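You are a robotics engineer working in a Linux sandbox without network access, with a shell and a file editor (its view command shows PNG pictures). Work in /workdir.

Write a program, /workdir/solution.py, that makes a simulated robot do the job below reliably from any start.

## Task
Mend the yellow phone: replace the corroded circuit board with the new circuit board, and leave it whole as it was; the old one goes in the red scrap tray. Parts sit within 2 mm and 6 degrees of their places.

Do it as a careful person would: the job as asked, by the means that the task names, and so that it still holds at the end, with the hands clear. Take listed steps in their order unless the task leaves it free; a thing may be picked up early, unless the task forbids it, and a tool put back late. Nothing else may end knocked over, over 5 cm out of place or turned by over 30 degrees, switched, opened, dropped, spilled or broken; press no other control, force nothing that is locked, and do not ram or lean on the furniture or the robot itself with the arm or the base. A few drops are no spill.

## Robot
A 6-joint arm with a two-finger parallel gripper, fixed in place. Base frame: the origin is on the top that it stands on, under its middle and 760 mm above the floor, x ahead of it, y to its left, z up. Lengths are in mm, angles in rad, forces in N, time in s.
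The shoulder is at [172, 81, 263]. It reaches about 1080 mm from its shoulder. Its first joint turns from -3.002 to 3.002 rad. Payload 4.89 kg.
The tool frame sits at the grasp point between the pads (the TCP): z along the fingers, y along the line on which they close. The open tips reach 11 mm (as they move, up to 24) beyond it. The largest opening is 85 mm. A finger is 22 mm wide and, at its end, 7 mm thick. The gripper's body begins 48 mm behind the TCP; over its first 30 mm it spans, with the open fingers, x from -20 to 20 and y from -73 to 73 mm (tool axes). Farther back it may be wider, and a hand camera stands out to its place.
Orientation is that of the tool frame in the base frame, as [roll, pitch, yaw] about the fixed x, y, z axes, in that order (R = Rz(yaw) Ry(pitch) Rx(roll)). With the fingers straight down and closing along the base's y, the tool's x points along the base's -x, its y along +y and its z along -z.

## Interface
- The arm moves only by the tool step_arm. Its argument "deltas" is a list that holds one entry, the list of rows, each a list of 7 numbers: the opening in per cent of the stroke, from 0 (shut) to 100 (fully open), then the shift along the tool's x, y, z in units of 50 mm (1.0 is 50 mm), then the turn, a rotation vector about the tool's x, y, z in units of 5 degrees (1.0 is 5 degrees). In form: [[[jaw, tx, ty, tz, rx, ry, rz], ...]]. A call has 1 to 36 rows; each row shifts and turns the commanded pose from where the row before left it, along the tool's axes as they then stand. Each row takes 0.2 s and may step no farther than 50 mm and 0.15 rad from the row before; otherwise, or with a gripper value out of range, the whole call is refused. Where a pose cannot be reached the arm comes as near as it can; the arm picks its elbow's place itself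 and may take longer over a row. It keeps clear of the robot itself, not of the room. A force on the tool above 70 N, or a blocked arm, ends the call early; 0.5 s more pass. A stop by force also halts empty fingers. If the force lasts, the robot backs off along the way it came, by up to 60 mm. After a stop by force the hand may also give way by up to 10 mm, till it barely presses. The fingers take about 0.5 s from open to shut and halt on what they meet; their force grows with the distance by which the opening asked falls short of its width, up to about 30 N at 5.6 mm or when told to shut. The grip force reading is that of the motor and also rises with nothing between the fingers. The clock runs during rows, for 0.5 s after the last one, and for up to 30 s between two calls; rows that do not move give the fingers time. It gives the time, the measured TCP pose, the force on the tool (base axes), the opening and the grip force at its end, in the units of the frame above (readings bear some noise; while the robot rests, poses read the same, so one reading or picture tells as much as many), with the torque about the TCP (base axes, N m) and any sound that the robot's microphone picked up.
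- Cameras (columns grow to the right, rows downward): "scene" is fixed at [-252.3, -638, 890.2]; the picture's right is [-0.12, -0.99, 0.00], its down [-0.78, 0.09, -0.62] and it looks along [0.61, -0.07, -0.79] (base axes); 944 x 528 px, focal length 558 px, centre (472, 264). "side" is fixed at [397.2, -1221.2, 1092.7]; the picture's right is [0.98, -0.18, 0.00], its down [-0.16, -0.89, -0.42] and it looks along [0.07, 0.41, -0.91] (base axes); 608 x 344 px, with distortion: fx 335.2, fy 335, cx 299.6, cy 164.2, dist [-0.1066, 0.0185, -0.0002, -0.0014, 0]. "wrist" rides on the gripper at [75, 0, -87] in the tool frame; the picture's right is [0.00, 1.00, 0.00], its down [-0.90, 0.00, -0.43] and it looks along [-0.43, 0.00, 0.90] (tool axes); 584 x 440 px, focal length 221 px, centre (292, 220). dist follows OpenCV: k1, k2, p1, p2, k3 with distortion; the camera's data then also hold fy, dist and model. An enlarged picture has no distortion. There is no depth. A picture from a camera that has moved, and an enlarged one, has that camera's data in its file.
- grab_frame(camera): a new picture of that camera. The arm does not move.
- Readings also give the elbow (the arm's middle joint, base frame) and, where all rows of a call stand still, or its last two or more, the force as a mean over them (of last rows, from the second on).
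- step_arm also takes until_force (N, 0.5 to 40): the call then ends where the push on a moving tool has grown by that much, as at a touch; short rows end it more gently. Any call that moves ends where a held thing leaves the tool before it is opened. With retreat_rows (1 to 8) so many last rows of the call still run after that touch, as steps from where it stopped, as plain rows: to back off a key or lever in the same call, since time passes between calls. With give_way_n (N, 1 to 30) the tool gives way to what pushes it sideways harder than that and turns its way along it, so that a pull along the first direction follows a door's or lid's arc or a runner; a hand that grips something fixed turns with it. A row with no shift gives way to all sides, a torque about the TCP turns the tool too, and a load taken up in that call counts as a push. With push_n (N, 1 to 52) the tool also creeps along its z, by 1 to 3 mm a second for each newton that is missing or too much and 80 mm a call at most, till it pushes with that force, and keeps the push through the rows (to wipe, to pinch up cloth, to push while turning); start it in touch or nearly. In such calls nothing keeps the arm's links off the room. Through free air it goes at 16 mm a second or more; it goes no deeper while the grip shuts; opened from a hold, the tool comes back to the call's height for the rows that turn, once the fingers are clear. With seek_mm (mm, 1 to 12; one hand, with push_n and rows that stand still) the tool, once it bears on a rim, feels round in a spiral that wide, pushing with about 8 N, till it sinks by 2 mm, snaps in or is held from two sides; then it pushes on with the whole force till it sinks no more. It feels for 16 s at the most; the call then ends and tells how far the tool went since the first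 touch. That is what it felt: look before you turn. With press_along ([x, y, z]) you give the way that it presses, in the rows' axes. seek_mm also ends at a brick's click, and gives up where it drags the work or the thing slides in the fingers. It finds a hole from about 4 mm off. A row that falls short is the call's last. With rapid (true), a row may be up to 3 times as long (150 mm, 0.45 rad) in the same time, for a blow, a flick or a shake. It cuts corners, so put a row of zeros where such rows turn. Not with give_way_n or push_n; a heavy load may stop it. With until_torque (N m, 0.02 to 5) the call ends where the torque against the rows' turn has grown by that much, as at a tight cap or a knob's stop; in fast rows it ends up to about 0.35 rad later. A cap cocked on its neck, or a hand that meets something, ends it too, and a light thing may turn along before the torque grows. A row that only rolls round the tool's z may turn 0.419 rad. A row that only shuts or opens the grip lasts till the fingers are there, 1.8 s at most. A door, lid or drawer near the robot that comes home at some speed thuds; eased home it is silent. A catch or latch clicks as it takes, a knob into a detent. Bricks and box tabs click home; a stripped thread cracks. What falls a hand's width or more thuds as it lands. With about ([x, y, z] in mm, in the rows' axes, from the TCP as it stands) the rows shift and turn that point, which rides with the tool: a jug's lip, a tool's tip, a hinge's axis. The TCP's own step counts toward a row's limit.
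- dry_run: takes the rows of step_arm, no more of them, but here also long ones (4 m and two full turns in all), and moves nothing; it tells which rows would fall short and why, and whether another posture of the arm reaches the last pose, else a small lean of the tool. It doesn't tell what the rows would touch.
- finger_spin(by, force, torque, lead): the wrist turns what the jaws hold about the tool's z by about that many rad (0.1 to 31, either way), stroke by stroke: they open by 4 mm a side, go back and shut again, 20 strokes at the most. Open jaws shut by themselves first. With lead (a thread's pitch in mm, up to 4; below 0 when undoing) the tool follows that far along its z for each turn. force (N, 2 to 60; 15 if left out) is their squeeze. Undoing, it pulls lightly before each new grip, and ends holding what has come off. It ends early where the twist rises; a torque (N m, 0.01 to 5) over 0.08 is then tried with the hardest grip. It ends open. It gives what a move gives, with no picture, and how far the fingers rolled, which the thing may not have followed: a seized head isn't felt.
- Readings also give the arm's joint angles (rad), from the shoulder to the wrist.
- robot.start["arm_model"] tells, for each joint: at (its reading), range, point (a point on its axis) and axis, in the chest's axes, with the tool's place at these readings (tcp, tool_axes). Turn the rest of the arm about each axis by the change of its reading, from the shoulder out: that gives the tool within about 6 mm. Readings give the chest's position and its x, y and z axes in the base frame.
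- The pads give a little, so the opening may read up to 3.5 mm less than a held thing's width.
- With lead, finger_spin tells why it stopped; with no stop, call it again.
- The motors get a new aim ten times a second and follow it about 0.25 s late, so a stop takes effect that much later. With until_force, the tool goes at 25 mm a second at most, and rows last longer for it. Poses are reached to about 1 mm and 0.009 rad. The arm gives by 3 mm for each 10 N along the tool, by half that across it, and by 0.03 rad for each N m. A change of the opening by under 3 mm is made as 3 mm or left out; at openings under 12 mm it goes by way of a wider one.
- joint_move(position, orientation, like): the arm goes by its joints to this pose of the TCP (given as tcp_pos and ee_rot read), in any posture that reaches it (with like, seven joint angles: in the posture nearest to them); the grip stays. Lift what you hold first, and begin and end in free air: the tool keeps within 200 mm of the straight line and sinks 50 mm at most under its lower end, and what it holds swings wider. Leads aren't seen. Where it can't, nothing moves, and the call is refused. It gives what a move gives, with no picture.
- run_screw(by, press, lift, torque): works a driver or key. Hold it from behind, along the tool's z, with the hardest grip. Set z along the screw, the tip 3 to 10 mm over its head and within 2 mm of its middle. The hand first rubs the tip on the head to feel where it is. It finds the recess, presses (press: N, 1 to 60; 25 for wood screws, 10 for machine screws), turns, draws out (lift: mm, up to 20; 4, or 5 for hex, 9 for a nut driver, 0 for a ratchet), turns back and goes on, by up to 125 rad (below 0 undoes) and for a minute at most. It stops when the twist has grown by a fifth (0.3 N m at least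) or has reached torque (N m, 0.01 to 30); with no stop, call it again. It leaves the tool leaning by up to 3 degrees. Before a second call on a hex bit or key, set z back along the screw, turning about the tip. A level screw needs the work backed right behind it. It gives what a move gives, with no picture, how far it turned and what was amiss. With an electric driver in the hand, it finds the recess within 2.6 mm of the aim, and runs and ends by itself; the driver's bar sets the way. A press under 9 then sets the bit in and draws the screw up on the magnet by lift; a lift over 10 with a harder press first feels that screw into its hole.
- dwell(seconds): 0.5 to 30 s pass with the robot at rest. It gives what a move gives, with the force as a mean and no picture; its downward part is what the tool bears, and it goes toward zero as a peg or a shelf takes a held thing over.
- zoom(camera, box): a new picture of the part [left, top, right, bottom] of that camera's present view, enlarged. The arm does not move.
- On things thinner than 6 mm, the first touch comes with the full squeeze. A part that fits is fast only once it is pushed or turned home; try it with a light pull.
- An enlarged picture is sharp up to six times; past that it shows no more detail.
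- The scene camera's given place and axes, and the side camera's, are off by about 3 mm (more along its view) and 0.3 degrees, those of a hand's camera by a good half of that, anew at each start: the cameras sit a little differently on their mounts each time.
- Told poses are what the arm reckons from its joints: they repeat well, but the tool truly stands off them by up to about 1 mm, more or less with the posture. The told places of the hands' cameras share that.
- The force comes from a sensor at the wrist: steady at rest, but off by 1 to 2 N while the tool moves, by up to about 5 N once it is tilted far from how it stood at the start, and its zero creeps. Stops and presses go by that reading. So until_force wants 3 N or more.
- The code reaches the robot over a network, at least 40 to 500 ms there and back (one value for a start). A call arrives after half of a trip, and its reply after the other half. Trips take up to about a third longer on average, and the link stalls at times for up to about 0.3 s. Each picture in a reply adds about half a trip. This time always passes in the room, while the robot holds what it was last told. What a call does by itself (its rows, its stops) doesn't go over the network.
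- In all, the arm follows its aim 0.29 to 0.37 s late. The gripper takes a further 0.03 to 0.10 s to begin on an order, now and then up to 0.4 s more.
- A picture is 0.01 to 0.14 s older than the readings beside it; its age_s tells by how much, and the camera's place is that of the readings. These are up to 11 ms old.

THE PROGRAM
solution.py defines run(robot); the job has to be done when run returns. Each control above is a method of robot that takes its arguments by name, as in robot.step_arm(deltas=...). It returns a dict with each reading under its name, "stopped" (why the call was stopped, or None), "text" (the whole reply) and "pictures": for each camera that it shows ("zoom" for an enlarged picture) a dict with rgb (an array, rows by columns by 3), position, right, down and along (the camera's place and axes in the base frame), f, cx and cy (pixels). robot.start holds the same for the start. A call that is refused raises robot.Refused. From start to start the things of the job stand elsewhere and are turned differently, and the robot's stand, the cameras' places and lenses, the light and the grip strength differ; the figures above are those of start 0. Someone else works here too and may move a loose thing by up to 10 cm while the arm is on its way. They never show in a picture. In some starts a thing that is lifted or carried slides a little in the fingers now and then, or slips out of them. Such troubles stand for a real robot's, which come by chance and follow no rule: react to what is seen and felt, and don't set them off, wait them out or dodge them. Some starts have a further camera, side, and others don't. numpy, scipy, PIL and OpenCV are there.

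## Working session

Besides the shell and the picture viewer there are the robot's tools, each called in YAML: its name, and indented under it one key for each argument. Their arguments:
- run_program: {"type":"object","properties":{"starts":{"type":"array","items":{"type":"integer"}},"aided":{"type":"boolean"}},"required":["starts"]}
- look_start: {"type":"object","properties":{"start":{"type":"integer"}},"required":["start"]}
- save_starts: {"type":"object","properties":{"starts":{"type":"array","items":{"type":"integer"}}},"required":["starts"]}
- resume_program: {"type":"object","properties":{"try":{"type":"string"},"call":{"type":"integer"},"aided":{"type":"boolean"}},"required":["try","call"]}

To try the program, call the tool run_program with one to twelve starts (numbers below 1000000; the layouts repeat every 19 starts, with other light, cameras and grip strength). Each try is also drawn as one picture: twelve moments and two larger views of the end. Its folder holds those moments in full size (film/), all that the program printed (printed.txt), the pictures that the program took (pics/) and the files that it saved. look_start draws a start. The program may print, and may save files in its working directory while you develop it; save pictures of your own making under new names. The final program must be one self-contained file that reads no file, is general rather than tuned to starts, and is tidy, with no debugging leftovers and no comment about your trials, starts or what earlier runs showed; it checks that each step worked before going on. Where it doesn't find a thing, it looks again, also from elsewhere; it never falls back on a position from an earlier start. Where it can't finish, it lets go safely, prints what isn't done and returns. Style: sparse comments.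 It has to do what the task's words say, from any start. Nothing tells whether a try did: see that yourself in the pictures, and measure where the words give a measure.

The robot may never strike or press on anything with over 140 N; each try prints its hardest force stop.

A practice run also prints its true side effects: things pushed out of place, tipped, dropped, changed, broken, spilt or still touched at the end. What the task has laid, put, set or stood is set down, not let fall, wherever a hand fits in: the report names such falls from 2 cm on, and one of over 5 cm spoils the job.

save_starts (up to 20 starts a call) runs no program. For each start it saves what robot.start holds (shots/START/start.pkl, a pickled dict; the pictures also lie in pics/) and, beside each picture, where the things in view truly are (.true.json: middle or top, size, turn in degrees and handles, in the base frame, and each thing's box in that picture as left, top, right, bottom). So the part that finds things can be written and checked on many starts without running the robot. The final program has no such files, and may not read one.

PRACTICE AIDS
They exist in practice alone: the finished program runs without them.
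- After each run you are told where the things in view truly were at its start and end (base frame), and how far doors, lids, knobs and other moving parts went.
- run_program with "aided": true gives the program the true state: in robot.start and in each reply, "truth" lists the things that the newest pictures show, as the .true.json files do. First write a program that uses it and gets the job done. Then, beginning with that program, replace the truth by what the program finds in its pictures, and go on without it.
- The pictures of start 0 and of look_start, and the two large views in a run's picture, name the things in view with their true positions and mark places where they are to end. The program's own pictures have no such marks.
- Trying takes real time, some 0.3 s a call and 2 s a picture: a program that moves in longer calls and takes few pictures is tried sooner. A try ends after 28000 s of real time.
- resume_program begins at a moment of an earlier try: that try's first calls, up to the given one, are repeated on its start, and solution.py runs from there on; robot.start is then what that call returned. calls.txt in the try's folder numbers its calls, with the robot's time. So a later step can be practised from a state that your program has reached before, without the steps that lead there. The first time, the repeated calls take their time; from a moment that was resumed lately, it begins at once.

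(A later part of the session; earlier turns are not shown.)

run_program:
  starts: [10,11,12,14,15,16,18,22]

```text
start 10: the program ran to its end; ended at 693 s after 409 calls; force stops 0; side effects: none; picture: runs/030_start10/film.png
truly, at the start (base frame, mm): new circuit board middle [425.0, -20.0, 17.0], turned 180.0 degrees; phone shell middle [630.0, -20.0, 43.0], turned 180.0 degrees; red scrap tray top [830.0, -20.0, 12.0], turned 180.0 degrees; wallet flap middle [595.0, -389.0, 13.0], turned to 0.0 degrees (shut 178.0, open 0.0); star bit middle [659.0, -362.0, 16.0], turned 177.0 degrees; star bit middle [681.0, -363.0, 16.0], turned 177.0 degrees; cross bit middle [661.0, -406.0, 16.0], turned 177.0 degrees; flat bit middle [668.0, -406.0, 16.0], turned 177.0 degrees; flat bit middle [696.0, -364.0, 16.0], turned 177.0 degrees; bit wallet middle [698.0, -395.0, 18.0], turned 177.0 degrees; phone middle [617.0, -548.0, 24.0], turned 178.0 degrees; phone middle [618.0, -552.0, 16.0], turned 178.0 degrees; screw dish middle [325.0, -165.0, 7.0], turned 180.0 degrees; warming plate middle [240.0, -380.0, 35.0], turned -178.0 degrees; phone middle [716.0, -566.0, 25.0], turned -180.0 degrees; glue tube middle [808.0, -450.0, 22.0], turned -142.0 degrees
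truly, at the end (base frame, mm): new circuit board middle [630.0, -20.0, 40.0], turned -180.0 degrees; phone shell middle [630.0, -20.0, 43.0], turned -180.0 degrees; corroded circuit board middle [831.0, -20.0, 14.0], turned -180.0 degrees; red scrap tray top [831.0, -20.0, 12.0], turned 180.0 degrees; scrap tray middle [831.0, -20.0, 19.0], turned 180.0 degrees; phone holder middle [630.0, -20.0, 26.0], turned -180.0 degrees; blue repair mat middle [630.0, -10.0, 8.0], turned -180.0 degrees; phone leaflet middle [1132.0, -101.0, 133.0], turned 177.0 degrees; opening strip middle [869.0, -329.0, 12.0], turned -175.0 degrees; speaker module middle [1028.0, -261.0, 18.0], turned -180.0 degrees; tweezer leg middle [918.0, -339.0, 16.0], turned to -0.0 degrees (shut 0.0, open 3.0); tweezers middle [918.0, -348.0, 12.0], turned 164.0 degrees; pointed spudger middle [897.0, -380.0, 15.0], turned -171.0 degrees; opened phone middle [1028.0, -324.0, 16.0], turned -180.0 degrees; dust brush middle [889.0, -402.0, 15.0], turned -172.0 degrees; bit wallet middle [698.0, -395.0, 18.0], turned 177.0 degrees
truly, parts that move: wallet flap turns from 178 (shut) to 0 (open) degrees: 0 at the start, 0 to 0 on the way, 0 at the end; tweezer leg turns from 0 (shut) to 3 (open) degrees: -0 at the start, -0 to -0 on the way, -0 at the end; temperature dial turns from 0 (shut) to 120 (open) degrees: 0 at the start, 0 to 0 on the way, 0 at the end; warming plate switch turns from -12 (shut) to 12 (open) degrees: -12 at the start, -12 to -12 on the way, -12 at the end
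157 INJECT corroded board 109/200
159 SLIP corroded board
167 FOUND corroded board [108.  -0.  16.] [-0. -0. -0.]
170 push corroded board [108. -73.  38.] [ 0. 36.  0.]
188 FOUND corroded board [109.  38.  16.] [ 1.  0. -0.]
188 grasp corroded board [ 0.   14.67 56.36] [ 0.  0. -0.] 60.00
233 INJECT new board 190/205
235 SLIP new board
243 FOUND new board [-39.  -0.  28.] [  0. -46.  -0.]
243 clear away shell
275 FOUND new board [-39.  -0.  29.] [  1. -46.  -0.]
275 clear away shell
308 FOUND new board [-39.  -0.  28.] [  1. -46.  -0.]
308 clear away shell
339 FOUND new board [-39.  -0.  28.] [  1. -46.  -0.]
339 clear away shell
371 FOUND new board [-39.  -0.  28.] [  0. -46.  -0.]
371 clear away shell
403 FOUND new board [-39.  -0.  28.] [  1. -46.  -0.]
403 clear away shell
436 FOUND new board [-39.  -0.  29.] [  1. -46.  -0.]
436 push new board [-43. -74.  46.] [ -0. 100.   0.]
457 FOUND new board [-67.  85.  10.] [ 1.  0. -0.]
457 push new board [-67.  12.  31.] [ 0. 12.  0.]
475 FOUND new board [-68.  99.  10.] [ 0. -0.  0.]
475 grasp new board [ 0.   44.   56.36] [0. 0. 0.] 60.00
The phone is mended.

start 11: the program ran to its end; ended at 346 s after 216 calls; force stops 0; side effects: none; picture: runs/030_start11/film.png
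truly, at the start (base frame, mm): new circuit board middle [425.0, -20.0, 17.0], turned 180.0 degrees; phone shell middle [630.0, -20.0, 43.0], turned 180.0 degrees; red scrap tray top [830.0, -20.0, 12.0], turned 180.0 degrees; phone holder middle [630.0, -20.0, 26.0], turned 180.0 degrees; blue repair mat middle [630.0, -10.0, 8.0], turned 180.0 degrees
truly, at the end (base frame, mm): new circuit board middle [425.0, -20.0, 17.0], turned 180.0 degrees; camera block middle [642.0, -132.0, 6.0], turned 58.0 degrees; battery pack middle [728.0, -11.0, 11.0], turned 180.0 degrees; camera cover middle [725.0, -82.0, 12.0], turned 180.0 degrees; loudspeaker middle [729.0, 56.0, 12.0], turned 180.0 degrees; phone shell middle [525.0, -20.0, 15.0], turned 180.0 degrees; corroded circuit board middle [630.0, -20.0, 40.0], turned 179.0 degrees; red scrap tray top [830.0, -20.0, 12.0], turned 180.0 degrees; phone holder middle [630.0, -20.0, 26.0], turned 180.0 degrees; scrap tray middle [830.0, -20.0, 19.0], turned 180.0 degrees; blue repair mat middle [630.0, -10.0, 8.0], turned 180.0 degrees; opening strip middle [869.0, -329.0, 12.0], turned -175.0 degrees; flat bit middle [696.0, -364.0, 16.0], turned 177.0 degrees; star bit middle [681.0, -363.0, 16.0], turned 177.0 degrees; cross bit middle [688.0, -365.0, 16.0], turned 177.0 degrees; flat bit middle [673.0, -363.0, 16.0], turned 177.0 degrees
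truly, parts that move: wallet flap turns from 178 (shut) to 0 (open) degrees: 0 at the start, 0 to 0 on the way, 0 at the end; tweezer leg turns from 0 (shut) to 3 (open) degrees: -0 at the start, -0 to -0 on the way, -0 at the end; temperature dial turns from 0 (shut) to 120 (open) degrees: 0 at the start, 0 to 0 on the way, 0 at the end
95 INJECT camera cover 35/99
96 SLIP camera cover
102 FOUND camera cover [ 43. -44.  32.] [ 0. 47. -0.]
102 grasp camera cover [-2.75 -3.05 64.29] [ -5.52  -5.52 -89.88] 46.90
138 INJECT camera block 27/81
140 SLIP camera block
160 FOUND block on its side [  19. -117.   12.] [   2.   -0. -128.]
160 push camera block [  40. -124.   22.] [-20.  -3.   0.]
237 FOUND block on its side [   2. -114.   12.] [   4.   -1. -144.]
237 push camera block [ -19. -121.   24.] [51. -8.  0.]
Stopped: the camera block was not found. Not done: take out the camera block; put the corroded board in the tray; fit the new board; fit the camera block; fit the camera cover; fit the loudspeaker; fit the battery; fit the shell; check the tray

start 12: the program ran to its end; ended at 401 s after 205 calls; force stops 0; side effects: none; picture: runs/030_start12/film.png
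truly, at the start (base frame, mm): new circuit board middle [425.0, -20.0, 17.0], turned 180.0 degrees; phone shell middle [630.0, -20.0, 43.0], turned 180.0 degrees; red scrap tray top [830.0, -20.0, 12.0], turned 180.0 degrees
truly, at the end (base frame, mm): new circuit board middle [630.0, -20.0, 40.0], turned 180.0 degrees; camera block middle [569.0, -88.0, 11.0], turned 9.0 degrees; battery pack middle [728.0, -11.0, 11.0], turned 180.0 degrees; camera cover middle [725.0, -81.0, 12.0], turned 180.0 degrees; loudspeaker middle [729.0, 56.0, 12.0], turned 180.0 degrees; phone shell middle [525.0, -20.0, 15.0], turned 180.0 degrees; corroded circuit board middle [830.0, -20.0, 14.0], turned 180.0 degrees; red scrap tray top [830.0, -20.0, 12.0], turned 180.0 degrees; phone holder middle [630.0, -20.0, 26.0], turned 180.0 degrees; blue repair mat middle [630.0, -10.0, 8.0], turned 180.0 degrees; scrap tray middle [830.0, -20.0, 19.0], turned 180.0 degrees; screw dish middle [325.0, -165.0, 7.0], turned 180.0 degrees; star bit middle [658.0, -362.0, 16.0], turned 177.0 degrees; cross bit middle [666.0, -364.0, 16.0], turned 177.0 degrees; star bit middle [681.0, -363.0, 16.0], turned 177.0 degrees; wallet flap middle [595.0, -389.0, 13.0], turned to 0.0 degrees (shut 178.0, open 0.0)
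truly, parts that move: wallet flap turns from 178 (shut) to 0 (open) degrees: 0 at the start, 0 to 0 on the way, 0 at the end; tweezer leg turns from 0 (shut) to 3 (open) degrees: -0 at the start, -0 to -0 on the way, -0 at the end
156 INJECT camera block 18/80
158 SLIP camera block
164 FOUND camera block [-10. -52.  47.] [ 1. -3.  2.]
262 INJECT camera block 45/81
264 SLIP camera block
298 FOUND block on its lens [-60. -68.  16.] [2. 0. 9.]
298 grasp camera block [ 0.   10.06 20.6 ] [-169.09    0.     61.72] 21
304 grasp camera block [ 0.    4.1  20.16] [  -0.   -159.95   -0.  ] 21
318 grasp camera block [ 0.   10.06 20.6 ] [169.09   0.   -61.72] 21
323 grasp camera block [ 0.    4.1  20.16] [   0.   -159.95   -0.  ] 21
336 grasp camera block [-0.   10.06 20.6 ] [-169.09    0.     61.72] 21
342 grasp camera block [-0.    4.1  20.16] [   0.   -159.95    0.  ] 21
355 grasp camera block [ 0.   10.06 20.6 ] [-169.09    0.     61.72] 21
360 grasp camera block [ 0.    8.85 20.23] [  -0.   -139.89   -0.  ] 21
369 grasp camera block [ 0.    2.37 21.66] [179.92   0.    -5.4 ] 21
376 grasp camera block [ 0.   10.06 20.6 ] [169.09  -0.   -61.72] 21
380 grasp camera block [ 0.    4.1  20.16] [   0.   -159.95   -0.  ] 21
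393 grasp camera block [ 0.   10.06 20.6 ] [-169.09   -0.     61.72] 21
Stopped: the camera block could not be gripped. Not done: fit the camera block; fit the camera cover; fit the loudspeaker; fit the battery; fit the shell; check the tray

start 14: the program ran to its end; ended at 355 s after 258 calls; force stops 0; side effects: none; picture: runs/030_start14/film.png
truly, at the start (base frame, mm): new circuit board middle [244.0, 216.0, 17.0], turned -135.0 degrees; phone shell middle [389.0, 361.0, 43.0], turned -135.0 degrees; red scrap tray top [530.0, 502.0, 12.0], turned -135.0 degrees; phone holder middle [389.0, 361.0, 26.0], turned -135.0 degrees; blue repair mat middle [382.0, 368.0, 8.0], turned -135.0 degrees; scrap tray middle [530.0, 502.0, 19.0], turned -135.0 degrees
truly, at the end (base frame, mm): new circuit board middle [389.0, 360.0, 40.0], turned -135.0 degrees; phone shell middle [389.0, 360.0, 43.0], turned -135.0 degrees; corroded circuit board middle [531.0, 503.0, 14.0], turned -135.0 degrees; red scrap tray top [531.0, 503.0, 12.0], turned -135.0 degrees; scrap tray middle [531.0, 503.0, 19.0], turned -135.0 degrees; phone holder middle [389.0, 360.0, 26.0], turned -135.0 degrees; blue repair mat middle [382.0, 368.0, 8.0], turned -135.0 degrees; phone leaflet middle [779.0, 679.0, 133.0], turned -126.0 degrees; opening strip middle [777.0, 311.0, 12.0], turned -130.0 degrees; speaker module middle [840.0, 471.0, 18.0], turned -135.0 degrees; tweezer leg middle [818.0, 339.0, 16.0], turned to -0.0 degrees (shut 0.0, open 3.0); tweezers middle [824.0, 332.0, 12.0], turned -151.0 degrees; pointed spudger middle [832.0, 295.0, 15.0], turned -126.0 degrees; opened phone middle [885.0, 427.0, 16.0], turned -135.0 degrees; dust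 brush middle [842.0, 274.0, 15.0], turned -127.0 degrees; bit wallet middle [702.0, 144.0, 18.0], turned -138.0 degrees
truly, parts that move: wallet flap turns from 178 (shut) to 0 (open) degrees: 0 at the start, 0 to 0 on the way, 0 at the end; tweezer leg turns from 0 (shut) to 3 (open) degrees: -0 at the start, -0 to -0 on the way, -0 at the end; temperature dial turns from 0 (shut) to 120 (open) degrees: 0 at the start, 0 to 0 on the way, 0 at the end; warming plate switch turns from -12 (shut) to 12 (open) degrees: -12 at the start, -12 to -12 on the way, -12 at the end
77 INJECT loudspeaker 12/103
78 SLIP loudspeaker
84 FOUND loudspeaker [21. 67. 44.] [-7.  7. -5.]
151 missed corroded board 42.00
161 FOUND corroded board [-0. -0. 40.] [ 0. -0. -0.]
The phone is mended.

start 15: the program ran to its end; ended at 453 s after 319 calls; force stops 0; side effects: none; picture: runs/030_start15/film.png
truly, at the start (base frame, mm): new circuit board middle [425.0, -20.0, 17.0], turned 180.0 degrees; phone shell middle [630.0, -20.0, 43.0], turned 180.0 degrees; red scrap tray top [830.0, -20.0, 12.0], turned 180.0 degrees; phone holder middle [630.0, -20.0, 26.0], turned 180.0 degrees; blue repair mat middle [630.0, -10.0, 8.0], turned 180.0 degrees; screw dish middle [325.0, -165.0, 7.0], turned 180.0 degrees
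truly, at the end (base frame, mm): new circuit board middle [425.0, -20.0, 17.0], turned -180.0 degrees; camera block middle [557.0, -104.0, 11.0], turned -180.0 degrees; battery pack middle [725.0, -10.0, 11.0], turned 180.0 degrees; camera cover middle [726.0, -82.0, 12.0], turned -180.0 degrees; loudspeaker middle [730.0, 55.0, 12.0], turned 180.0 degrees; phone shell middle [526.0, -20.0, 15.0], turned 180.0 degrees; corroded circuit board middle [811.0, -21.0, 23.0], turned -180.0 degrees; red scrap tray top [830.0, -20.0, 12.0], turned -180.0 degrees; scrap tray middle [830.0, -20.0, 19.0], turned -180.0 degrees; phone holder middle [630.0, -20.0, 26.0], turned -180.0 degrees; blue repair mat middle [630.0, -10.0, 8.0], turned -180.0 degrees; opening strip middle [869.0, -329.0, 12.0], turned -175.0 degrees; phone leaflet middle [1144.0, -86.0, 133.0], turned 174.0 degrees; speaker module middle [1028.0, -261.0, 18.0], turned -180.0 degrees; tweezer leg middle [918.0, -339.0, 16.0], turned to -0.0 degrees (shut 0.0, open 3.0); tweezers middle [918.0, -348.0, 12.0], turned 164.0 degrees
truly, parts that move: wallet flap turns from 178 (shut) to 0 (open) degrees: 0 at the start, 0 to 0 on the way, 0 at the end; tweezer leg turns from 0 (shut) to 3 (open) degrees: -0 at the start, -0 to -0 on the way, -0 at the end
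54 INJECT battery 2/98
55 SLIP battery
61 FOUND battery [ 1.  9. 51.] [-0. -8. -0.]
88 INJECT loudspeaker 37/103
90 SLIP loudspeaker
96 FOUND loudspeaker [43. 64. 31.] [ -5.  37. -18.]
96 grasp loudspeaker [ 5.25  3.   65.87] [  0.  -0. -90.] 29
169 INJECT corroded board 194/199
171 SLIP corroded board
177 FOUND corroded board [181.  -1.  23.] [ 0. 22. -0.]
179 clear away battery
203 FOUND corroded board [181.  -1.  24.] [ 0. 23.  0.]
203 clear away battery
227 FOUND corroded board [181.  -1.  23.] [ 0. 22. -0.]
227 clear away battery
251 FOUND corroded board [181.  -1.  23.] [ 0. 22. -0.]
251 clear away battery
275 FOUND corroded board [181.  -1.  23.] [ 0. 23. -0.]
275 clear away battery
300 FOUND corroded board [181.  -1.  23.] [ 0. 22. -0.]
300 clear away battery
324 FOUND corroded board [181.  -1.  23.] [ 0. 22. -0.]
324 clear away battery
348 FOUND corroded board [182.  -1.  24.] [ 0. 23. -0.]
348 clear away battery
357 STOP [96.01 11.77 38.56] stopped in row 6: the held thing left the tool; th
357 SLIP battery
362 FOUND battery [96. 12. 14.] [-1. -1. -0.]
368 FOUND corroded board [181.  -1.  23.] [ 0. 22. -0.]
368 clear away battery
392 FOUND corroded board [181.  -1.  23.] [ 0. 22. -0.]
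392 clear away battery
416 FOUND corroded board [181.  -1.  23.] [ 0. 23.  0.]
416 push corroded board [181. -74.  41.] [  0. 100.   0.]
426 FOUND corroded board [182.  -1.  23.] [-0. 22. -0.]
426 clear away battery
451 FOUND corroded board [181.  -1.  23.] [ 0. 22. -0.]
Stopped: the corroded board could not be gripped. Not done: put the corroded board in the tray; fit the new board; fit the camera block; fit the camera cover; fit the loudspeaker; fit the battery; fit the shell; check the tray

start 16: the program ran to its end; ended at 337 s after 178 calls; force stops 0; side effects: none; picture: runs/030_start16/film.png
truly, at the start (base frame, mm): new circuit board middle [425.0, -20.0, 17.0], turned 180.0 degrees; phone shell middle [630.0, -20.0, 43.0], turned 180.0 degrees; red scrap tray top [830.0, -20.0, 12.0], turned 180.0 degrees; phone holder middle [630.0, -20.0, 26.0], turned 180.0 degrees; blue repair mat middle [630.0, -10.0, 8.0], turned 180.0 degrees; scrap tray middle [830.0, -20.0, 19.0], turned 180.0 degrees
truly, at the end (base frame, mm): new circuit board middle [425.0, -20.0, 17.0], turned 180.0 degrees; battery pack middle [728.0, -11.0, 11.0], turned -180.0 degrees; camera cover middle [545.0, 73.0, 12.0], turned 180.0 degrees; loudspeaker middle [741.0, 93.0, 12.0], turned 132.0 degrees; phone shell middle [525.0, -19.0, 15.0], turned 180.0 degrees; corroded circuit board middle [683.0, 58.0, 30.0], turned 108.0 degrees; red scrap tray top [830.0, -20.0, 12.0], turned 180.0 degrees; phone holder middle [630.0, -20.0, 26.0], turned -180.0 degrees; blue repair mat middle [630.0, -10.0, 8.0], turned 180.0 degrees; scrap tray middle [830.0, -20.0, 19.0], turned 180.0 degrees; screw dish middle [325.0, -165.0, 7.0], turned 180.0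 degrees
truly, parts that move: wallet flap turns from 178 (shut) to 0 (open) degrees: 0 at the start, 0 to 0 on the way, 0 at the end; tweezer leg turns from 0 (shut) to 3 (open) degrees: -0 at the start, -0 to -0 on the way, -0 at the end; temperature dial turns from 0 (shut) to 120 (open) degrees: 0 at the start, 0 to 0 on the way, 0 at the end
147 INJECT corroded board 114/200
149 SLIP corroded board
156 FOUND corroded board [110.   0.  17.] [-1. -0. -0.]
159 push corroded board [110.  73.  38.] [ -0. -52.   0.]
176 FOUND corroded board [110.  -1.  16.] [-1.  0.  0.]
176 push corroded board [149.  -1.  35.] [-12.  -0.   0.]
191 FOUND corroded board [110.  -1.  16.] [-1.  0.  0.]
191 push corroded board [149.  -1.  35.] [-12.  -0.   0.]
206 FOUND corroded board [110.  -1.  16.] [-1.  0. -0.]
206 push corroded board [149.  -1.  35.] [-12.   0.   0.]
222 FOUND corroded board [110.  -1.  16.] [-1.  0.  0.]
222 push corroded board [149.  -1.  35.] [-12.  -0.   0.]
237 FOUND corroded board [110.  -1.  17.] [-1. -0.  0.]
237 push corroded board [149.  -1.  35.] [-12.   0.   0.]
253 FOUND corroded board [110.  -1.  16.] [-1.  0.  0.]
253 clear away camera cover
253 grasp camera cover [  0.   -10.5   62.46] [0. 0. 0.] 60.00
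Stopped: the corroded board was not found. Not done: put the corroded board in the tray; fit the new board; fit the camera block; fit the camera cover; fit the loudspeaker; fit the battery; fit the shell; check the tray

start 18: the program ran to its end; ended at 588 s after 368 calls; force stops 0; side effects: none; picture: runs/030_start18/film.png
truly, at the start (base frame, mm): new circuit board middle [425.0, -20.0, 17.0], turned 180.0 degrees; phone shell middle [630.0, -20.0, 43.0], turned 180.0 degrees; red scrap tray top [830.0, -20.0, 12.0], turned 180.0 degrees; wallet flap middle [595.0, -389.0, 13.0], turned to 0.0 degrees (shut 178.0, open 0.0); screw dish middle [325.0, -165.0, 7.0], turned 180.0 degrees; phone holder middle [630.0, -20.0, 26.0], turned 180.0 degrees; bit wallet middle [698.0, -395.0, 18.0], turned 177.0 degrees; blue repair mat middle [630.0, -10.0, 8.0], turned 180.0 degrees; warming plate middle [240.0, -380.0, 35.0], turned -178.0 degrees
truly, at the end (base frame, mm): new circuit board middle [631.0, -20.0, 40.0], turned -180.0 degrees; phone shell middle [630.0, -20.0, 43.0], turned 180.0 degrees; corroded circuit board middle [830.0, -20.0, 14.0], turned -180.0 degrees; red scrap tray top [830.0, -20.0, 12.0], turned 180.0 degrees; scrap tray middle [830.0, -20.0, 19.0], turned 180.0 degrees; phone holder middle [630.0, -20.0, 26.0], turned -180.0 degrees; blue repair mat middle [630.0, -10.0, 8.0], turned 180.0 degrees; opening strip middle [869.0, -330.0, 12.0], turned -175.0 degrees; phone leaflet middle [1146.0, -71.0, 133.0], turned 178.0 degrees; tweezer leg middle [917.0, -339.0, 16.0], turned to -0.0 degrees (shut 0.0, open 3.0); tweezers middle [918.0, -348.0, 12.0], turned 164.0 degrees; pointed spudger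 middle [897.0, -380.0, 15.0], turned -171.0 degrees; opened phone middle [1027.0, -325.0, 16.0], turned 180.0 degrees; dust brush middle [888.0, -402.0, 15.0], turned -172.0 degrees; bit wallet middle [698.0, -395.0, 18.0], turned 177.0 degrees; board cover middle [1027.0, -369.0, 18.0], turned 180.0 degrees
truly, parts that move: wallet flap turns from 178 (shut) to 0 (open) degrees: 0 at the start, 0 to 0 on the way, 0 at the end; tweezer leg turns from 0 (shut) to 3 (open) degrees: -0 at the start, -0 to -0 on the way, -0 at the end
108 INJECT camera cover 70/99
110 SLIP camera cover
117 FOUND camera cover [ 70. -59.  16.] [-0. -1. -2.]
117 grasp camera cover [ 0.   -3.05 64.45] [ -0.  -0. -90.] 46.90
258 INJECT camera cover 16/99
260 SLIP camera cover
265 FOUND camera cover [ 82. -58.  15.] [-1. -1. -2.]
265 grasp camera cover [ 0.   -3.05 64.45] [ -0.  -0. -90.] 46.90
280 FOUND camera cover [110. -68.  15.] [-0. -0. -4.]
354 INJECT loudspeaker 7/103
356 SLIP loudspeaker
362 FOUND loudspeaker [92. 73. 16.] [ 1. -1. -0.]
411 INJECT battery 21/98
413 SLIP battery
420 FOUND battery [78.  9. 14.] [-1. -0. -0.]
420 grasp battery [ 0.    0.   61.43] [ -0.  -0. -90.] 67
483 INJECT shell 99/105
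485 SLIP shell
492 FOUND shell [-45.  -0.  39.] [ -0. -45.   0.]
492 push shell [-41.  76.  58.] [  0. -76.   0.]
509 FOUND shell [-39.  -4.  44.] [ -3. -45.   8.]
509 grasp shell [-0.   -1.77 59.46] [0.   4.71 0.  ] 67
The phone is mended.

start 22: the program ran to its end; ended at 478 s after 376 calls; force stops 0; side effects: none; picture: runs/030_start22/film.png
truly, at the start (base frame, mm): new circuit board middle [357.0, -385.0, 17.0], turned 135.0 degrees; phone shell middle [502.0, -530.0, 43.0], turned 135.0 degrees; red scrap tray top [643.0, -672.0, 12.0], turned 135.0 degrees
truly, at the end (base frame, mm): new circuit board middle [502.0, -530.0, 40.0], turned 135.0 degrees; phone shell middle [502.0, -530.0, 43.0], turned 135.0 degrees; corroded circuit board middle [639.0, -667.0, 14.0], turned 129.0 degrees; red scrap tray top [644.0, -672.0, 12.0], turned 135.0 degrees; scrap tray middle [644.0, -672.0, 19.0], turned 135.0 degrees; phone holder middle [502.0, -530.0, 26.0], turned 135.0 degrees; blue repair mat middle [509.0, -523.0, 8.0], turned 135.0 degrees; opening strip middle [452.0, -918.0, 12.0], turned 140.0 degrees; phone leaflet middle [831.0, -925.0, 133.0], turned 117.0 degrees; speaker module middle [613.0, -982.0, 18.0], turned 135.0 degrees; tweezer leg middle [480.0, -959.0, 16.0], turned to -0.0 degrees (shut 0.0, open 3.0); tweezers middle [474.0, -966.0, 12.0], turned 119.0 degrees; pointed spudger middle [436.0, -974.0, 15.0], turned 144.0 degrees; opened phone middle [568.0, -1027.0, 16.0], turned 135.0 degrees; dust brush middle [415.0, -983.0, 15.0], turned 143.0 degrees; bit wallet middle [285.0, -844.0, 18.0], turned 132.0 degrees
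truly, parts that move: wallet flap turns from 178 (shut) to 0 (open) degrees: 0 at the start, 0 to 0 on the way, 0 at the end; tweezer leg turns from 0 (shut) to 3 (open) degrees: -0 at the start, -0 to -0 on the way, -0 at the end; temperature dial turns from 0 (shut) to 120 (open) degrees: 0 at the start, 0 to 0 on the way, 0 at the end; warming plate switch turns from -12 (shut) to 12 (open) degrees: -12 at the start, -12 to -12 on the way, -12 at the end; charger switch turns from -12 (shut) to 12 (open) degrees: -12 at the start, -12 to -12 on the way, -12 at the end
53 INJECT battery 9/98
54 SLIP battery
60 FOUND battery [ 6.  9. 51.] [-2. -9. -1.]
87 INJECT loudspeaker 1/103
89 SLIP loudspeaker
93 FOUND loudspeaker [-1. 46. 49.] [ 2. -0. -0.]
121 INJECT camera cover 3/99
123 SLIP camera cover
128 FOUND camera cover [  3. -39.  51.] [ 8. -0. -1.]
175 STOP [199.95  -0.52  68.66] stopped in row 6: the held thing left the tool; th
175 SLIP corroded board
180 FOUND corroded board [160.  -2.  32.] [ 0. -0. -2.]
191 STOP [200.02  -0.03  68.36] stopped in row 3: the held thing left the tool; th
191 SLIP corroded board
197 FOUND corroded board [194.   1.  14.] [ 0.  0. -6.]
231 INJECT camera block 17/80
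232 SLIP camera block
238 FOUND camera block [-63. -76.  13.] [ 0.  2. -2.]
238 grasp camera block [-0.   -0.   65.15] [ -0.  -0. -90.] 21.00
291 INJECT camera cover 13/99
293 SLIP camera cover
298 FOUND camera cover [ 52. -50.  29.] [ 1. 35. -2.]
298 grasp camera cover [-0.   -3.05 64.45] [  0.   0. -90.] 46.90
411 INJECT shell 39/104
413 SLIP shell
419 FOUND shell [-70.   2.  29.] [ -0. -15.   1.]
419 grasp shell [ 0.   -0.   62.53] [0. 0. 0.] 62
The phone is mended.
```

```bash
cd /workdir && c(){ cut -c1-150 | sed 's/|J.*//; s/M\[[^]]*\]//; s/stopped in row/row/; s/\] \[[^]]*\]/]/'; }; grep -A5 -m2 "push corroded" runs/030_start16/trace.txt | c; grep -A16 "clear away" runs/030_start16/trace.txt | c; grep -B4 "missed corr" runs/030_start14/trace.txt | c; grep -n "hunt corroded" runs/030_start16/trace.txt | tail -4 | c; grep "scan\|hunt" runs/030_start11/trace.txt | sed -n '3,12p' | c
```

```text
## 159 c100 push corroded board [110.  73.  38.]
162.0 c101 [110.15  73.02  72.63] F[0.1, -0.9, 0.6]  w13.6 g0.1    
164.3 c102 [109.85  72.42  41.73] F[-0.6, -0.4, -0.1]  w13.6 g0.2 {'until_force': 5}   
166.0 c103 [109.85  72.32  39.83] F[-1.1, -0.7, 2.8]  w13.6 g0.4 {'until_force': 4.0}   
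167.5 c104 [110.05  69.22  39.73] F[-0.7, -0.9, 3.9]  w13.6 g0.6 {'until_force': 8} row 3: the f
168.6 c105 [110.15  71.82  39.73] F[-0.4, -1.1, 1.6]  w13.6 g0.3    
--
## 176 c110 push corroded board [149.  -1.  35.]
180.6 c111 [149.61  -0.34  73.13] F[-0.3, 0.0, 0.7]  w13.6 g0.1    
182.6 c112 [149.61  -0.44  54.33] F[0.0, -0.4, 1.7]  w13.6 g0.0 {'until_force': 5} row 6: the for
183.7 c113 [149.11  -0.24  73.33] F[-0.7, 0.2, 0.4]  w13.6 g0.2    
187.2 c114 [109.77 -70.18 149.73] F[-0.7, -0.4, 0.0]  w85.3 g0.0    
## 187 c115 [38] scan corroded board [110.   -0.4  16. ] r[-1.7 -0.4  0.1] 0.98 
## 253 c145 clear away camera cover
## 253 c145 grasp camera cover [  0.   -10.5   62.46] 60.00
256.7 c146 [ 94.47 -72.19  67.13] F[0.1, -0.1, 0.2]  w59.5 g0.1    
## 257 c147 [78] see camera cover [ 95.  -61.7  15.6] r[-0.1 -0.1 -0.5] 0.71 
260.2 c148 [ 94.57 -72.49  29.73] F[-0.2, -0.1, 1.1]  w59.5 g0.0 {'until_force': 6}   
261.9 c149 [ 94.57 -72.49  30.13] F[0.0, 0.1, 1.1]  w50.7 g34.1    
264.0 c150 [ 94.77 -72.29  38.13] F[-0.1, 0.2, 0.2]  w50.7 g34.5    
## 264 c150 spot camera cover -85.00 94.00 10.00
265.1 c151 [ 94.57 -71.99  71.13] F[0.2, -0.3, -0.4]  w50.7 g34.0    
267.4 c152 [-85.36  83.66  71.13] F[0.4, -0.8, 0.0]  w50.7 g33.7    
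269.9 c153 [-85.26  83.26  33.63] F[0.3, -0.8, 0.6]  w50.7 g34.3 {'until_force': 5}   
271.4 c154 [-85.36  82.96  31.83] F[0.1, -0.5, 1.2]  w50.7 g34.1 {'until_force': 4.0} row 3: the for
## 271 c154 set down camera cover 1.70 0.00 0.00
273.1 c155 [-85.36  83.06  31.83] F[-0.2, -0.7, 1.1]  w55.1 g0.0    
274.1 c156 [-85.86  83.06  68.73] F[-0.5, -0.3, 0.1]  w55.1 g0.1    
275.4 c157 [-85.87  93.16  68.63] F[-0.4, 0.4, 0.2]  w59.8 g0.1    
## 275 c158 [79] see camera cover [-85.5  93.6  15.2] r[-0.2 -0.4 -0.3] 1.00 
146.4 c100 [ 0.23  0.41 82.36] F[-0.7, 0.5, 0.4]  w59.9 g0.1    
## 146 c101 [23] see corroded board [-0.1 -0.2 40.4] r[ 0.2 -0.1 -0. ] 0.92 
149.0 c102 [ 0.66  0.27 58.26] F[-0.2, 0.8, 0.6]  w59.9 g0.1 {'until_force': 6}   
151.4 c103 [ 2.99 -0.09 62.66] F[2.8, 4.5, 11.1]  w42.0 g8.8    
## 151 c103 missed corroded board 42.00
249:## 298 c166 [83] hunt corroded board [-3.3  0.5 42.7] r[-1.1 -8.7  0.4] 0.32 0.40 gap -6.3
255:## 326 c172 [86] hunt corroded board [52.6 77.7 29.6] r[-17.5  12.5 -71. ] 1.00 0.81 gap -7.5
257:## 329 c174 [87] hunt corroded board [ 0.9 -4.2 49.5] r[ 1.4 -1.8  0.4] 0.33 0.41 gap 1.7
259:## 334 c176 [88] hunt corroded board [52.6 78.  29.5] r[-17.4  12.3 -71. ] 0.99 0.81 gap -7.5
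## 143 c95 [23] scan camera block [-18.6 -65.7  46.7] r[ 8.3 -1.3  2.4] 0.40 
## 145 c97 [24] scan camera block [-140.5 -158.8   14.1] r[ -2.7  -2.1 -43.2] 0.51 
## 145 c98 [25] scan camera block [-169.1  -32.    40.9] r[ -0.   -6.9 -28.3] 0.40 
## 145 c99 [26] scan camera block [-169.1  -32.1   40.9] r[-2.9 -5.1 32.5] 0.40 
## 145 c100 [27] scan camera block [ -33.1 -121.1   44.7] r[-8.1  2.6 -4.3] 0.55 
## 145 c101 [28] scan camera block [-18.6 -65.9  44.3] r[-2.1 -4.4 -2.5] 0.44 
## 145 c102 [29] scan camera block [-21.1 -28.7  46.3] r[-6.9 -5.4 -0.6] 0.45 
## 145 c103 [30] scan block on its side [  17.3 -116.1   16.7] r[   4.8    2.6 -126.6] 0.94 
## 145 c104 [31] scan block on its side [  13.5 -113.4   19.4] r[-0.3 -0.9 52.6] 0.81 
## 145 c105 [32] scan block on its lens [ 63.9 -16.3  44.9] r[-0.4 -1.6 -0.5] 0.45 
```

```bash
cd /workdir && wc -l src/*.py && cat src/00_head.py src/10_parts.py src/15_models.py
```

```text
   83 src/00_head.py
  100 src/10_parts.py
   58 src/15_models.py
  234 src/20_vision.py
   28 src/25_colour.py
  134 src/30_arm.py
  183 src/35_bench.py
  587 src/40_job.py
 1407 total
"""Replaces the yellow phone's corroded circuit board.

Poses are 4x4 matrices in mm. A part's frame is that of the phone while the part
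is in its place: x across the phone, y toward the loudspeaker, z up from the bench.
"""
from collections import namedtuple

import cv2
import numpy as np
from scipy import fft
from scipy.spatial.transform import Rotation


class Trouble(Exception):
    pass


def pose(at=(0, 0, 0), turn=(0, 0, 0)):
    T = np.eye(4)
    T[:3, :3] = turn if np.ndim(turn) == 2 else Rotation.from_rotvec(turn).as_matrix()
    T[:3, 3] = at
    return T


def flat(x, y, z=0.0, yaw=0.0):
    return pose((x, y, z), (0, 0, yaw))


def inv(T):
    return pose(-T[:3, :3].T @ T[:3, 3], T[:3, :3].T)


def place(T, points):
    return np.asarray(points, float) @ T[:3, :3].T + T[:3, 3]


def unit(vector):
    return vector / np.linalg.norm(vector)


def raised(T, dz):
    return flat(0, 0, dz) @ T


def rotvec(T):
    return Rotation.from_matrix(T[:3, :3]).as_rotvec()


def yaw_of(T):
    return np.arctan2(T[1, 0] - T[0, 1], T[0, 0] + T[1, 1])


def tilt_of(T):
    return np.arccos(np.clip(T[2, 2], -1, 1))


def level(T):
    return flat(*T[:3, 3], yaw_of(T))


def turned(T, point, turn):
    """T turned about a point and by a rotation vector, both in its own axes."""
    return T @ pose(point, turn) @ pose(-np.asarray(point))


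def wrap(angle):
    return (angle + np.pi) % (2 * np.pi) - np.pi


def corners(xs, ys, zs):
    return np.array([(x, y, z) for x in xs for y in ys for z in zs], float)


def lattice(box, step):
    """Points that fill a box."""
    return corners(*(np.linspace(a, b, int(np.ceil((b - a) / step)) + 1) for a, b in zip(box.min(0), box.max(0))))


def tip_reach(opening):
    """How far the fingertips stand beyond the TCP; they swing on an arc."""
    return np.sqrt(57.5 ** 2 - (opening / 2 - 5.5) ** 2) - 33.45


# ---------------------------------------------------------------- the parts

LIGHT, DARK = (1, 1, 1), (-1, -1, -1)
WARM, COOL = (1, 0.3, -1.3), (-1, -0.3, 1.3)
GOLD, INK, ANY = (1.2, 0.8, -0.6), (-1.3, -1, 0), (0, 0, 0)


def line(a, b):
    """Points along an edge and their normals, which point to the right of a -> b."""
    a, b = np.array(a, float), np.array(b, float)
    length = np.linalg.norm(b - a)
    along = (b - a) / length
    if length < 2.2:
        return np.zeros((0, 4))
    s = np.linspace(0.8, length - 0.8, max(2, int(length / 1.3)))
    return np.c_[a + s[:, None] * along, np.tile((along[1], -along[0]), (len(s), 1))]


def arc(x, y, r, start=0.0, sweep=2 * np.pi):
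    n = int(sweep * max(r, 2.6) / 1.1)
    a = start + (np.arange(n) + 0.5) / n * sweep
    return np.c_[x + r * np.cos(a), y + r * np.sin(a), np.cos(a), np.sin(a)]


def polygon(*points):
    return np.vstack([line(a, b) for a, b in zip(points, points[1:] + points[:1])])


def rect(x, y, hx, hy, r=0.0):
    a, b = hx - r, hy - r
    edges = [line((x + hx, y - b), (x + hx, y + b)), line((x + a, y + hy), (x - a, y + hy)),
             line((x - hx, y + b), (x - hx, y - b)), line((x - a, y - hy), (x + a, y - hy))]
    if r > 2:
        edges += [arc(x + i * a, y + j * b, r, k * np.pi / 2, np.pi / 2)
                  for k, (i, j) in enumerate(((1, 1), (-1, 1), (-1, -1), (1, -1)))]
    return np.vstack(edges)


def frame_outline(inner, ear, end):
    """Outline of a black frame: rounded at the phone's end, with two ears at the battery."""
    s = np.sign(end)
    body = rect(0, end - s * 50, 25.5, 50, 7)
    body = body[s * body[:, 1] > s * ear + 0.8]
    return np.vstack([body, line((-s * 22, inner), (s * 22, inner))])


class Part:
    """Size, grips and visible edges of a thing.

    tips: height of the fingertips in the usual grip.
    sides: y range of the straight long sides. ends: y of the ends, if the jaws span them.
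    marks: (edge points, height, colour of the inside against the outside) of flat prints.
    walls: the same with the wall's foot added, for outlines.
    solids: (half width, y range, top) of the boxes that it is made of, if more than one.
    """

    def __init__(self, name, middle, half, foot, top, tips=None, sides=None, ends=None, snaps=False, colour=None,
                 symmetry=1, certain=0.62, marks=(), walls=(), solids=()):
        self.name, self.half, self.foot, self.top, self.tips = name, half, foot, top, tips
        self.width, self.size = 2 * half[0], np.hypot(*half)
        self.sides, self.ends, self.snaps, self.colour, self.symmetry = sides, ends, snaps, colour, symmetry
        self.middle = np.array([0, middle, top], float)
        self.centre = np.array([0, middle, (foot + top) / 2])
        self.box = corners((-half[0], half[0]), (middle - half[1], middle + half[1]), (foot, top))
        self.solids = [corners((-x, x), ys, (foot, z)) for x, ys, z in solids] or [self.box]
        self.body = lattice(self.box, min(4, self.size / 4))
        self.face = self.middle + corners(*(np.linspace(-0.8, 0.8, 7) * h for h in half), (0,))
        self.looks, self.certain = [(self, np.eye(4))], certain
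        groups = [(e, z, tint, z) for e, z, tint in marks] + list(walls)
        table = np.vstack([np.c_[e, np.tile((z, low, *tint), (len(e), 1))] for e, z, tint, low in groups])
        self.points = table[:, [0, 1, 4]]
        self.normals = np.c_[table[:, 2:4], np.zeros(len(table))]
        self.lows = table[:, 5]
        self.tints = table[:, 6:] / np.maximum(np.linalg.norm(table[:, 6:], axis=1, keepdims=True), 1e-9)
        self.is_mark = self.lows == self.points[:, 2]

    def around(self, T, margin):
        return place(T, self.box + np.sign(self.box - self.middle) * (margin, margin, 0))

    def laid(self, T, height):
        """The pose nearest to T in which the part lies level at that height."""
        return flat(*place(T, self.centre)[:2], height - self.foot, yaw_of(T)) @ flat(0, -self.middle[1])

    def stances(self, heading, leaning):
        """(height of the top, tip) of ways to lie; things lean on edges that run along the phone or across it."""
        if self.size < 15:
            return [(z + self.top - self.foot, (0, 0, 0)) for z in (10, 38)]
        tips = [(0, a, 0) for a in (0.35, 0.6, 0.85)] + [(0.35, 0, 0)]
        tips = [place(flat(0, 0, 0, -heading), tip) * s for tip in tips for s in (-1, 1)]
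        return [(z + self.top - self.foot, (0, 0, 0)) for z in (8, 19, 31, 43)] + [(30, tip) for tip in tips] * leaning

    def alike(self, T):
        return [turned(T, self.centre, (0, 0, 2 * np.pi * k / self.symmetry)) for k in range(self.symmetry)]

    def apart(self, A, B):
        """Shift of the middle in A's axes, and the angle, from one pose to another."""
        step = inv(A) @ B
        return place(step, self.centre) - self.centre, np.linalg.norm(rotvec(step))


def circuit_board(name, colour):
    return Part(
        name, 0, (25.5, 59), 38.6, 40.2, tips=36.9, sides=(-52, 52), colour=colour,
        marks=[(rect(0, 9, 22, 28), 41.3, ANY), (rect(-16, -44.7, 5, 9.5), 41.5, ANY),
               (rect(0, -47.2, 4.6, 4.6), 40.4, GOLD), (rect(0, -47.2, 8.1, 8.1, 1), 41.3, DARK)]
        + [(rect(x, 54.1, 1.2, 3.05), 40.3, GOLD) for x in range(-8, 9, 4)]
        + [(arc(s * x, y, 1.95), 40.1, ANY) for x, y in PINS for s in (-1, 1)],
        walls=[(rect(0, 0, 25.5, 59, 7), 40.2, ANY, 39.6)])


PINS = ((14, 50.15), (20, -27.2))
SHELL = Part(
    'shell', 0, (29, 62), 36, 50, tips=38, sides=(-53, 53), snaps=True,
    marks=[(rect(0, 5.85, 19.9, 30.9, 4), 50, INK), (rect(0, -47.2, 14.9, 7.95, 5), 50, INK),
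           (arc(0, -47.2, 4.95), 50.4, LIGHT), (arc(0, -47.2, 3.75), 50.4, DARK),
           (arc(-10, -47.2, 2.15), 50.2, LIGHT)]
    + [(rect(x, 49.8, 0.6, 4), 50, INK) for x in range(-9, 10, 3)],
    walls=[(rect(0, 0, 29, 62, 9), 49.7, WARM, 35.8)])
BATTERY = Part(
    'battery', 9, (22.5, 29), 41.3, 47.3, tips=42.4, sides=(-20, 38), ends=(-20, 38),
    marks=[(rect(0, -17, 21.5, 2.35), 47.3, WARM), (polygon((-4.3, -6.45), (0, -12.05), (4.3, -6.45)), 47.3, DARK)],
    walls=[(rect(0, 9, 22.5, 29, 1.5), 47, LIGHT, 41.9)])
SPEAKER = Part(
    'loudspeaker', 46, (25.5, 13), 40.2, 47.6, tips=42, sides=(33, 52), ends=(39, 59), snaps=True,
    marks=[(rect(0, 49.3, 9.05, 6.3), 47.65, LIGHT), (rect(0, 49.3, 6.05, 3.8), 47.7, DARK)]
    + [(arc(x, 50.1, 2.07), 47.45, ANY) for x in (-14, 14)],
    walls=[(frame_outline(39, 33, 59), 47.3, ANY, 40.4)])
COVER = Part(
    'camera cover', -37, (25.5, 22), 40.2, 47.6, tips=42, sides=(-52, -15), ends=(-59, -21.1), snaps=True,
    marks=[(rect(0, -27.15, 10.07, 3.05, 1), 47.6, LIGHT), (rect(0, -32.6, 21, 0.4), 47.65, LIGHT),
           (rect(-15.3, -48.85, 3.6, 0.66), 47.65, LIGHT), (rect(-16.8, -52.95, 5.1, 0.76), 47.65, LIGHT),
           (arc(0, -47.3, 5.03), 47.3, ANY)]
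    + [(rect(x, -44.3, 0.36, 11), 47.7, LIGHT) for x in (-8.63, 8.63)],
    walls=[(frame_outline(-21.1, -15, -59), 47.4, ANY, 40.4)])
BLOCK = Part(
    'camera block', -47.2, (6, 6), 40.3, 45.2, tips=41.6, sides=(-53.2, -41.2), ends=(-53.2, -41.2), symmetry=4,
    marks=[(arc(0, -47.2, 2.86), 47.05, LIGHT), (arc(0, -47.2, 1.94), 47.1, DARK)],
    walls=[(rect(0, -47.2, 5.85, 5.85, 0.5), 45.1, ANY, 40.4), (arc(0, -47.2, 3.95), 46.5, DARK, 45.2)])
BLOCK.looks += [
    (Part('block on its side', 0, (2.45, 6), 0, 12, colour='white', certain=0.72,
          marks=[(rect(0, 0, 2.3, 5.8), 11.9, LIGHT)] + [(line((4.25, -3.3), (4.25, 3.3)), 6, DARK)] * 2),
     pose((0, 0, 6), (0, np.pi / 2, 0)) @ pose(-BLOCK.centre)),
    (Part('block on its lens', 0, (6, 6), 0, 6.8, colour='white', symmetry=4, certain=0.8,
          marks=[(rect(0, 0, 5.8, 5.8), 6.7, LIGHT)]),
     pose((0, 0, 4.35), (0, np.pi, 0)) @ pose(-BLOCK.centre))]
OLD_BOARD = circuit_board('corroded board', None)
NEW_BOARD = circuit_board('new board', 'blue')
BOARDS = (OLD_BOARD, NEW_BOARD)
CHASSIS = Part(
    'phone', 0, (29, 62), 8, 38.5, symmetry=2, marks=[(rect(0, 0, 16.85, 55.85), 38.5, ANY)],
    solids=[(42.5, (-85, 85), 20), (23, (-70.5, 70.5), 36.4), (7, (70, 94), 36), (29, (-62, 62), 36), (17, (-56, 56), 38.5)])
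CHASSIS.solids += [corners((s * x - 1.5, s * x + 1.5), (y - 1.5, y + 1.5), (36, 44.9)) for x, y in PINS for s in (-1, 1)]
TRAY = Part(
    'scrap tray', 0, (42.5, 77.5), 8, 30, symmetry=2, certain=0.45, walls=[(rect(0, 0, 42.5, 77.5, 8), 29.5, WARM, 9)],
    solids=[(42.5, (-77.5, 77.5), 12), (42.5, (-77.5, -75), 30), (42.5, (75, 77.5), 30)])
TRAY.solids += [corners((s * 40, s * 42.5), (-77.5, 77.5), (8, 30)) for s in (-1, 1)]
RISERS = [corners((-17, 17), (y - 4, y + 4), (30, 38.6)) for y in (-2, 44)]
```

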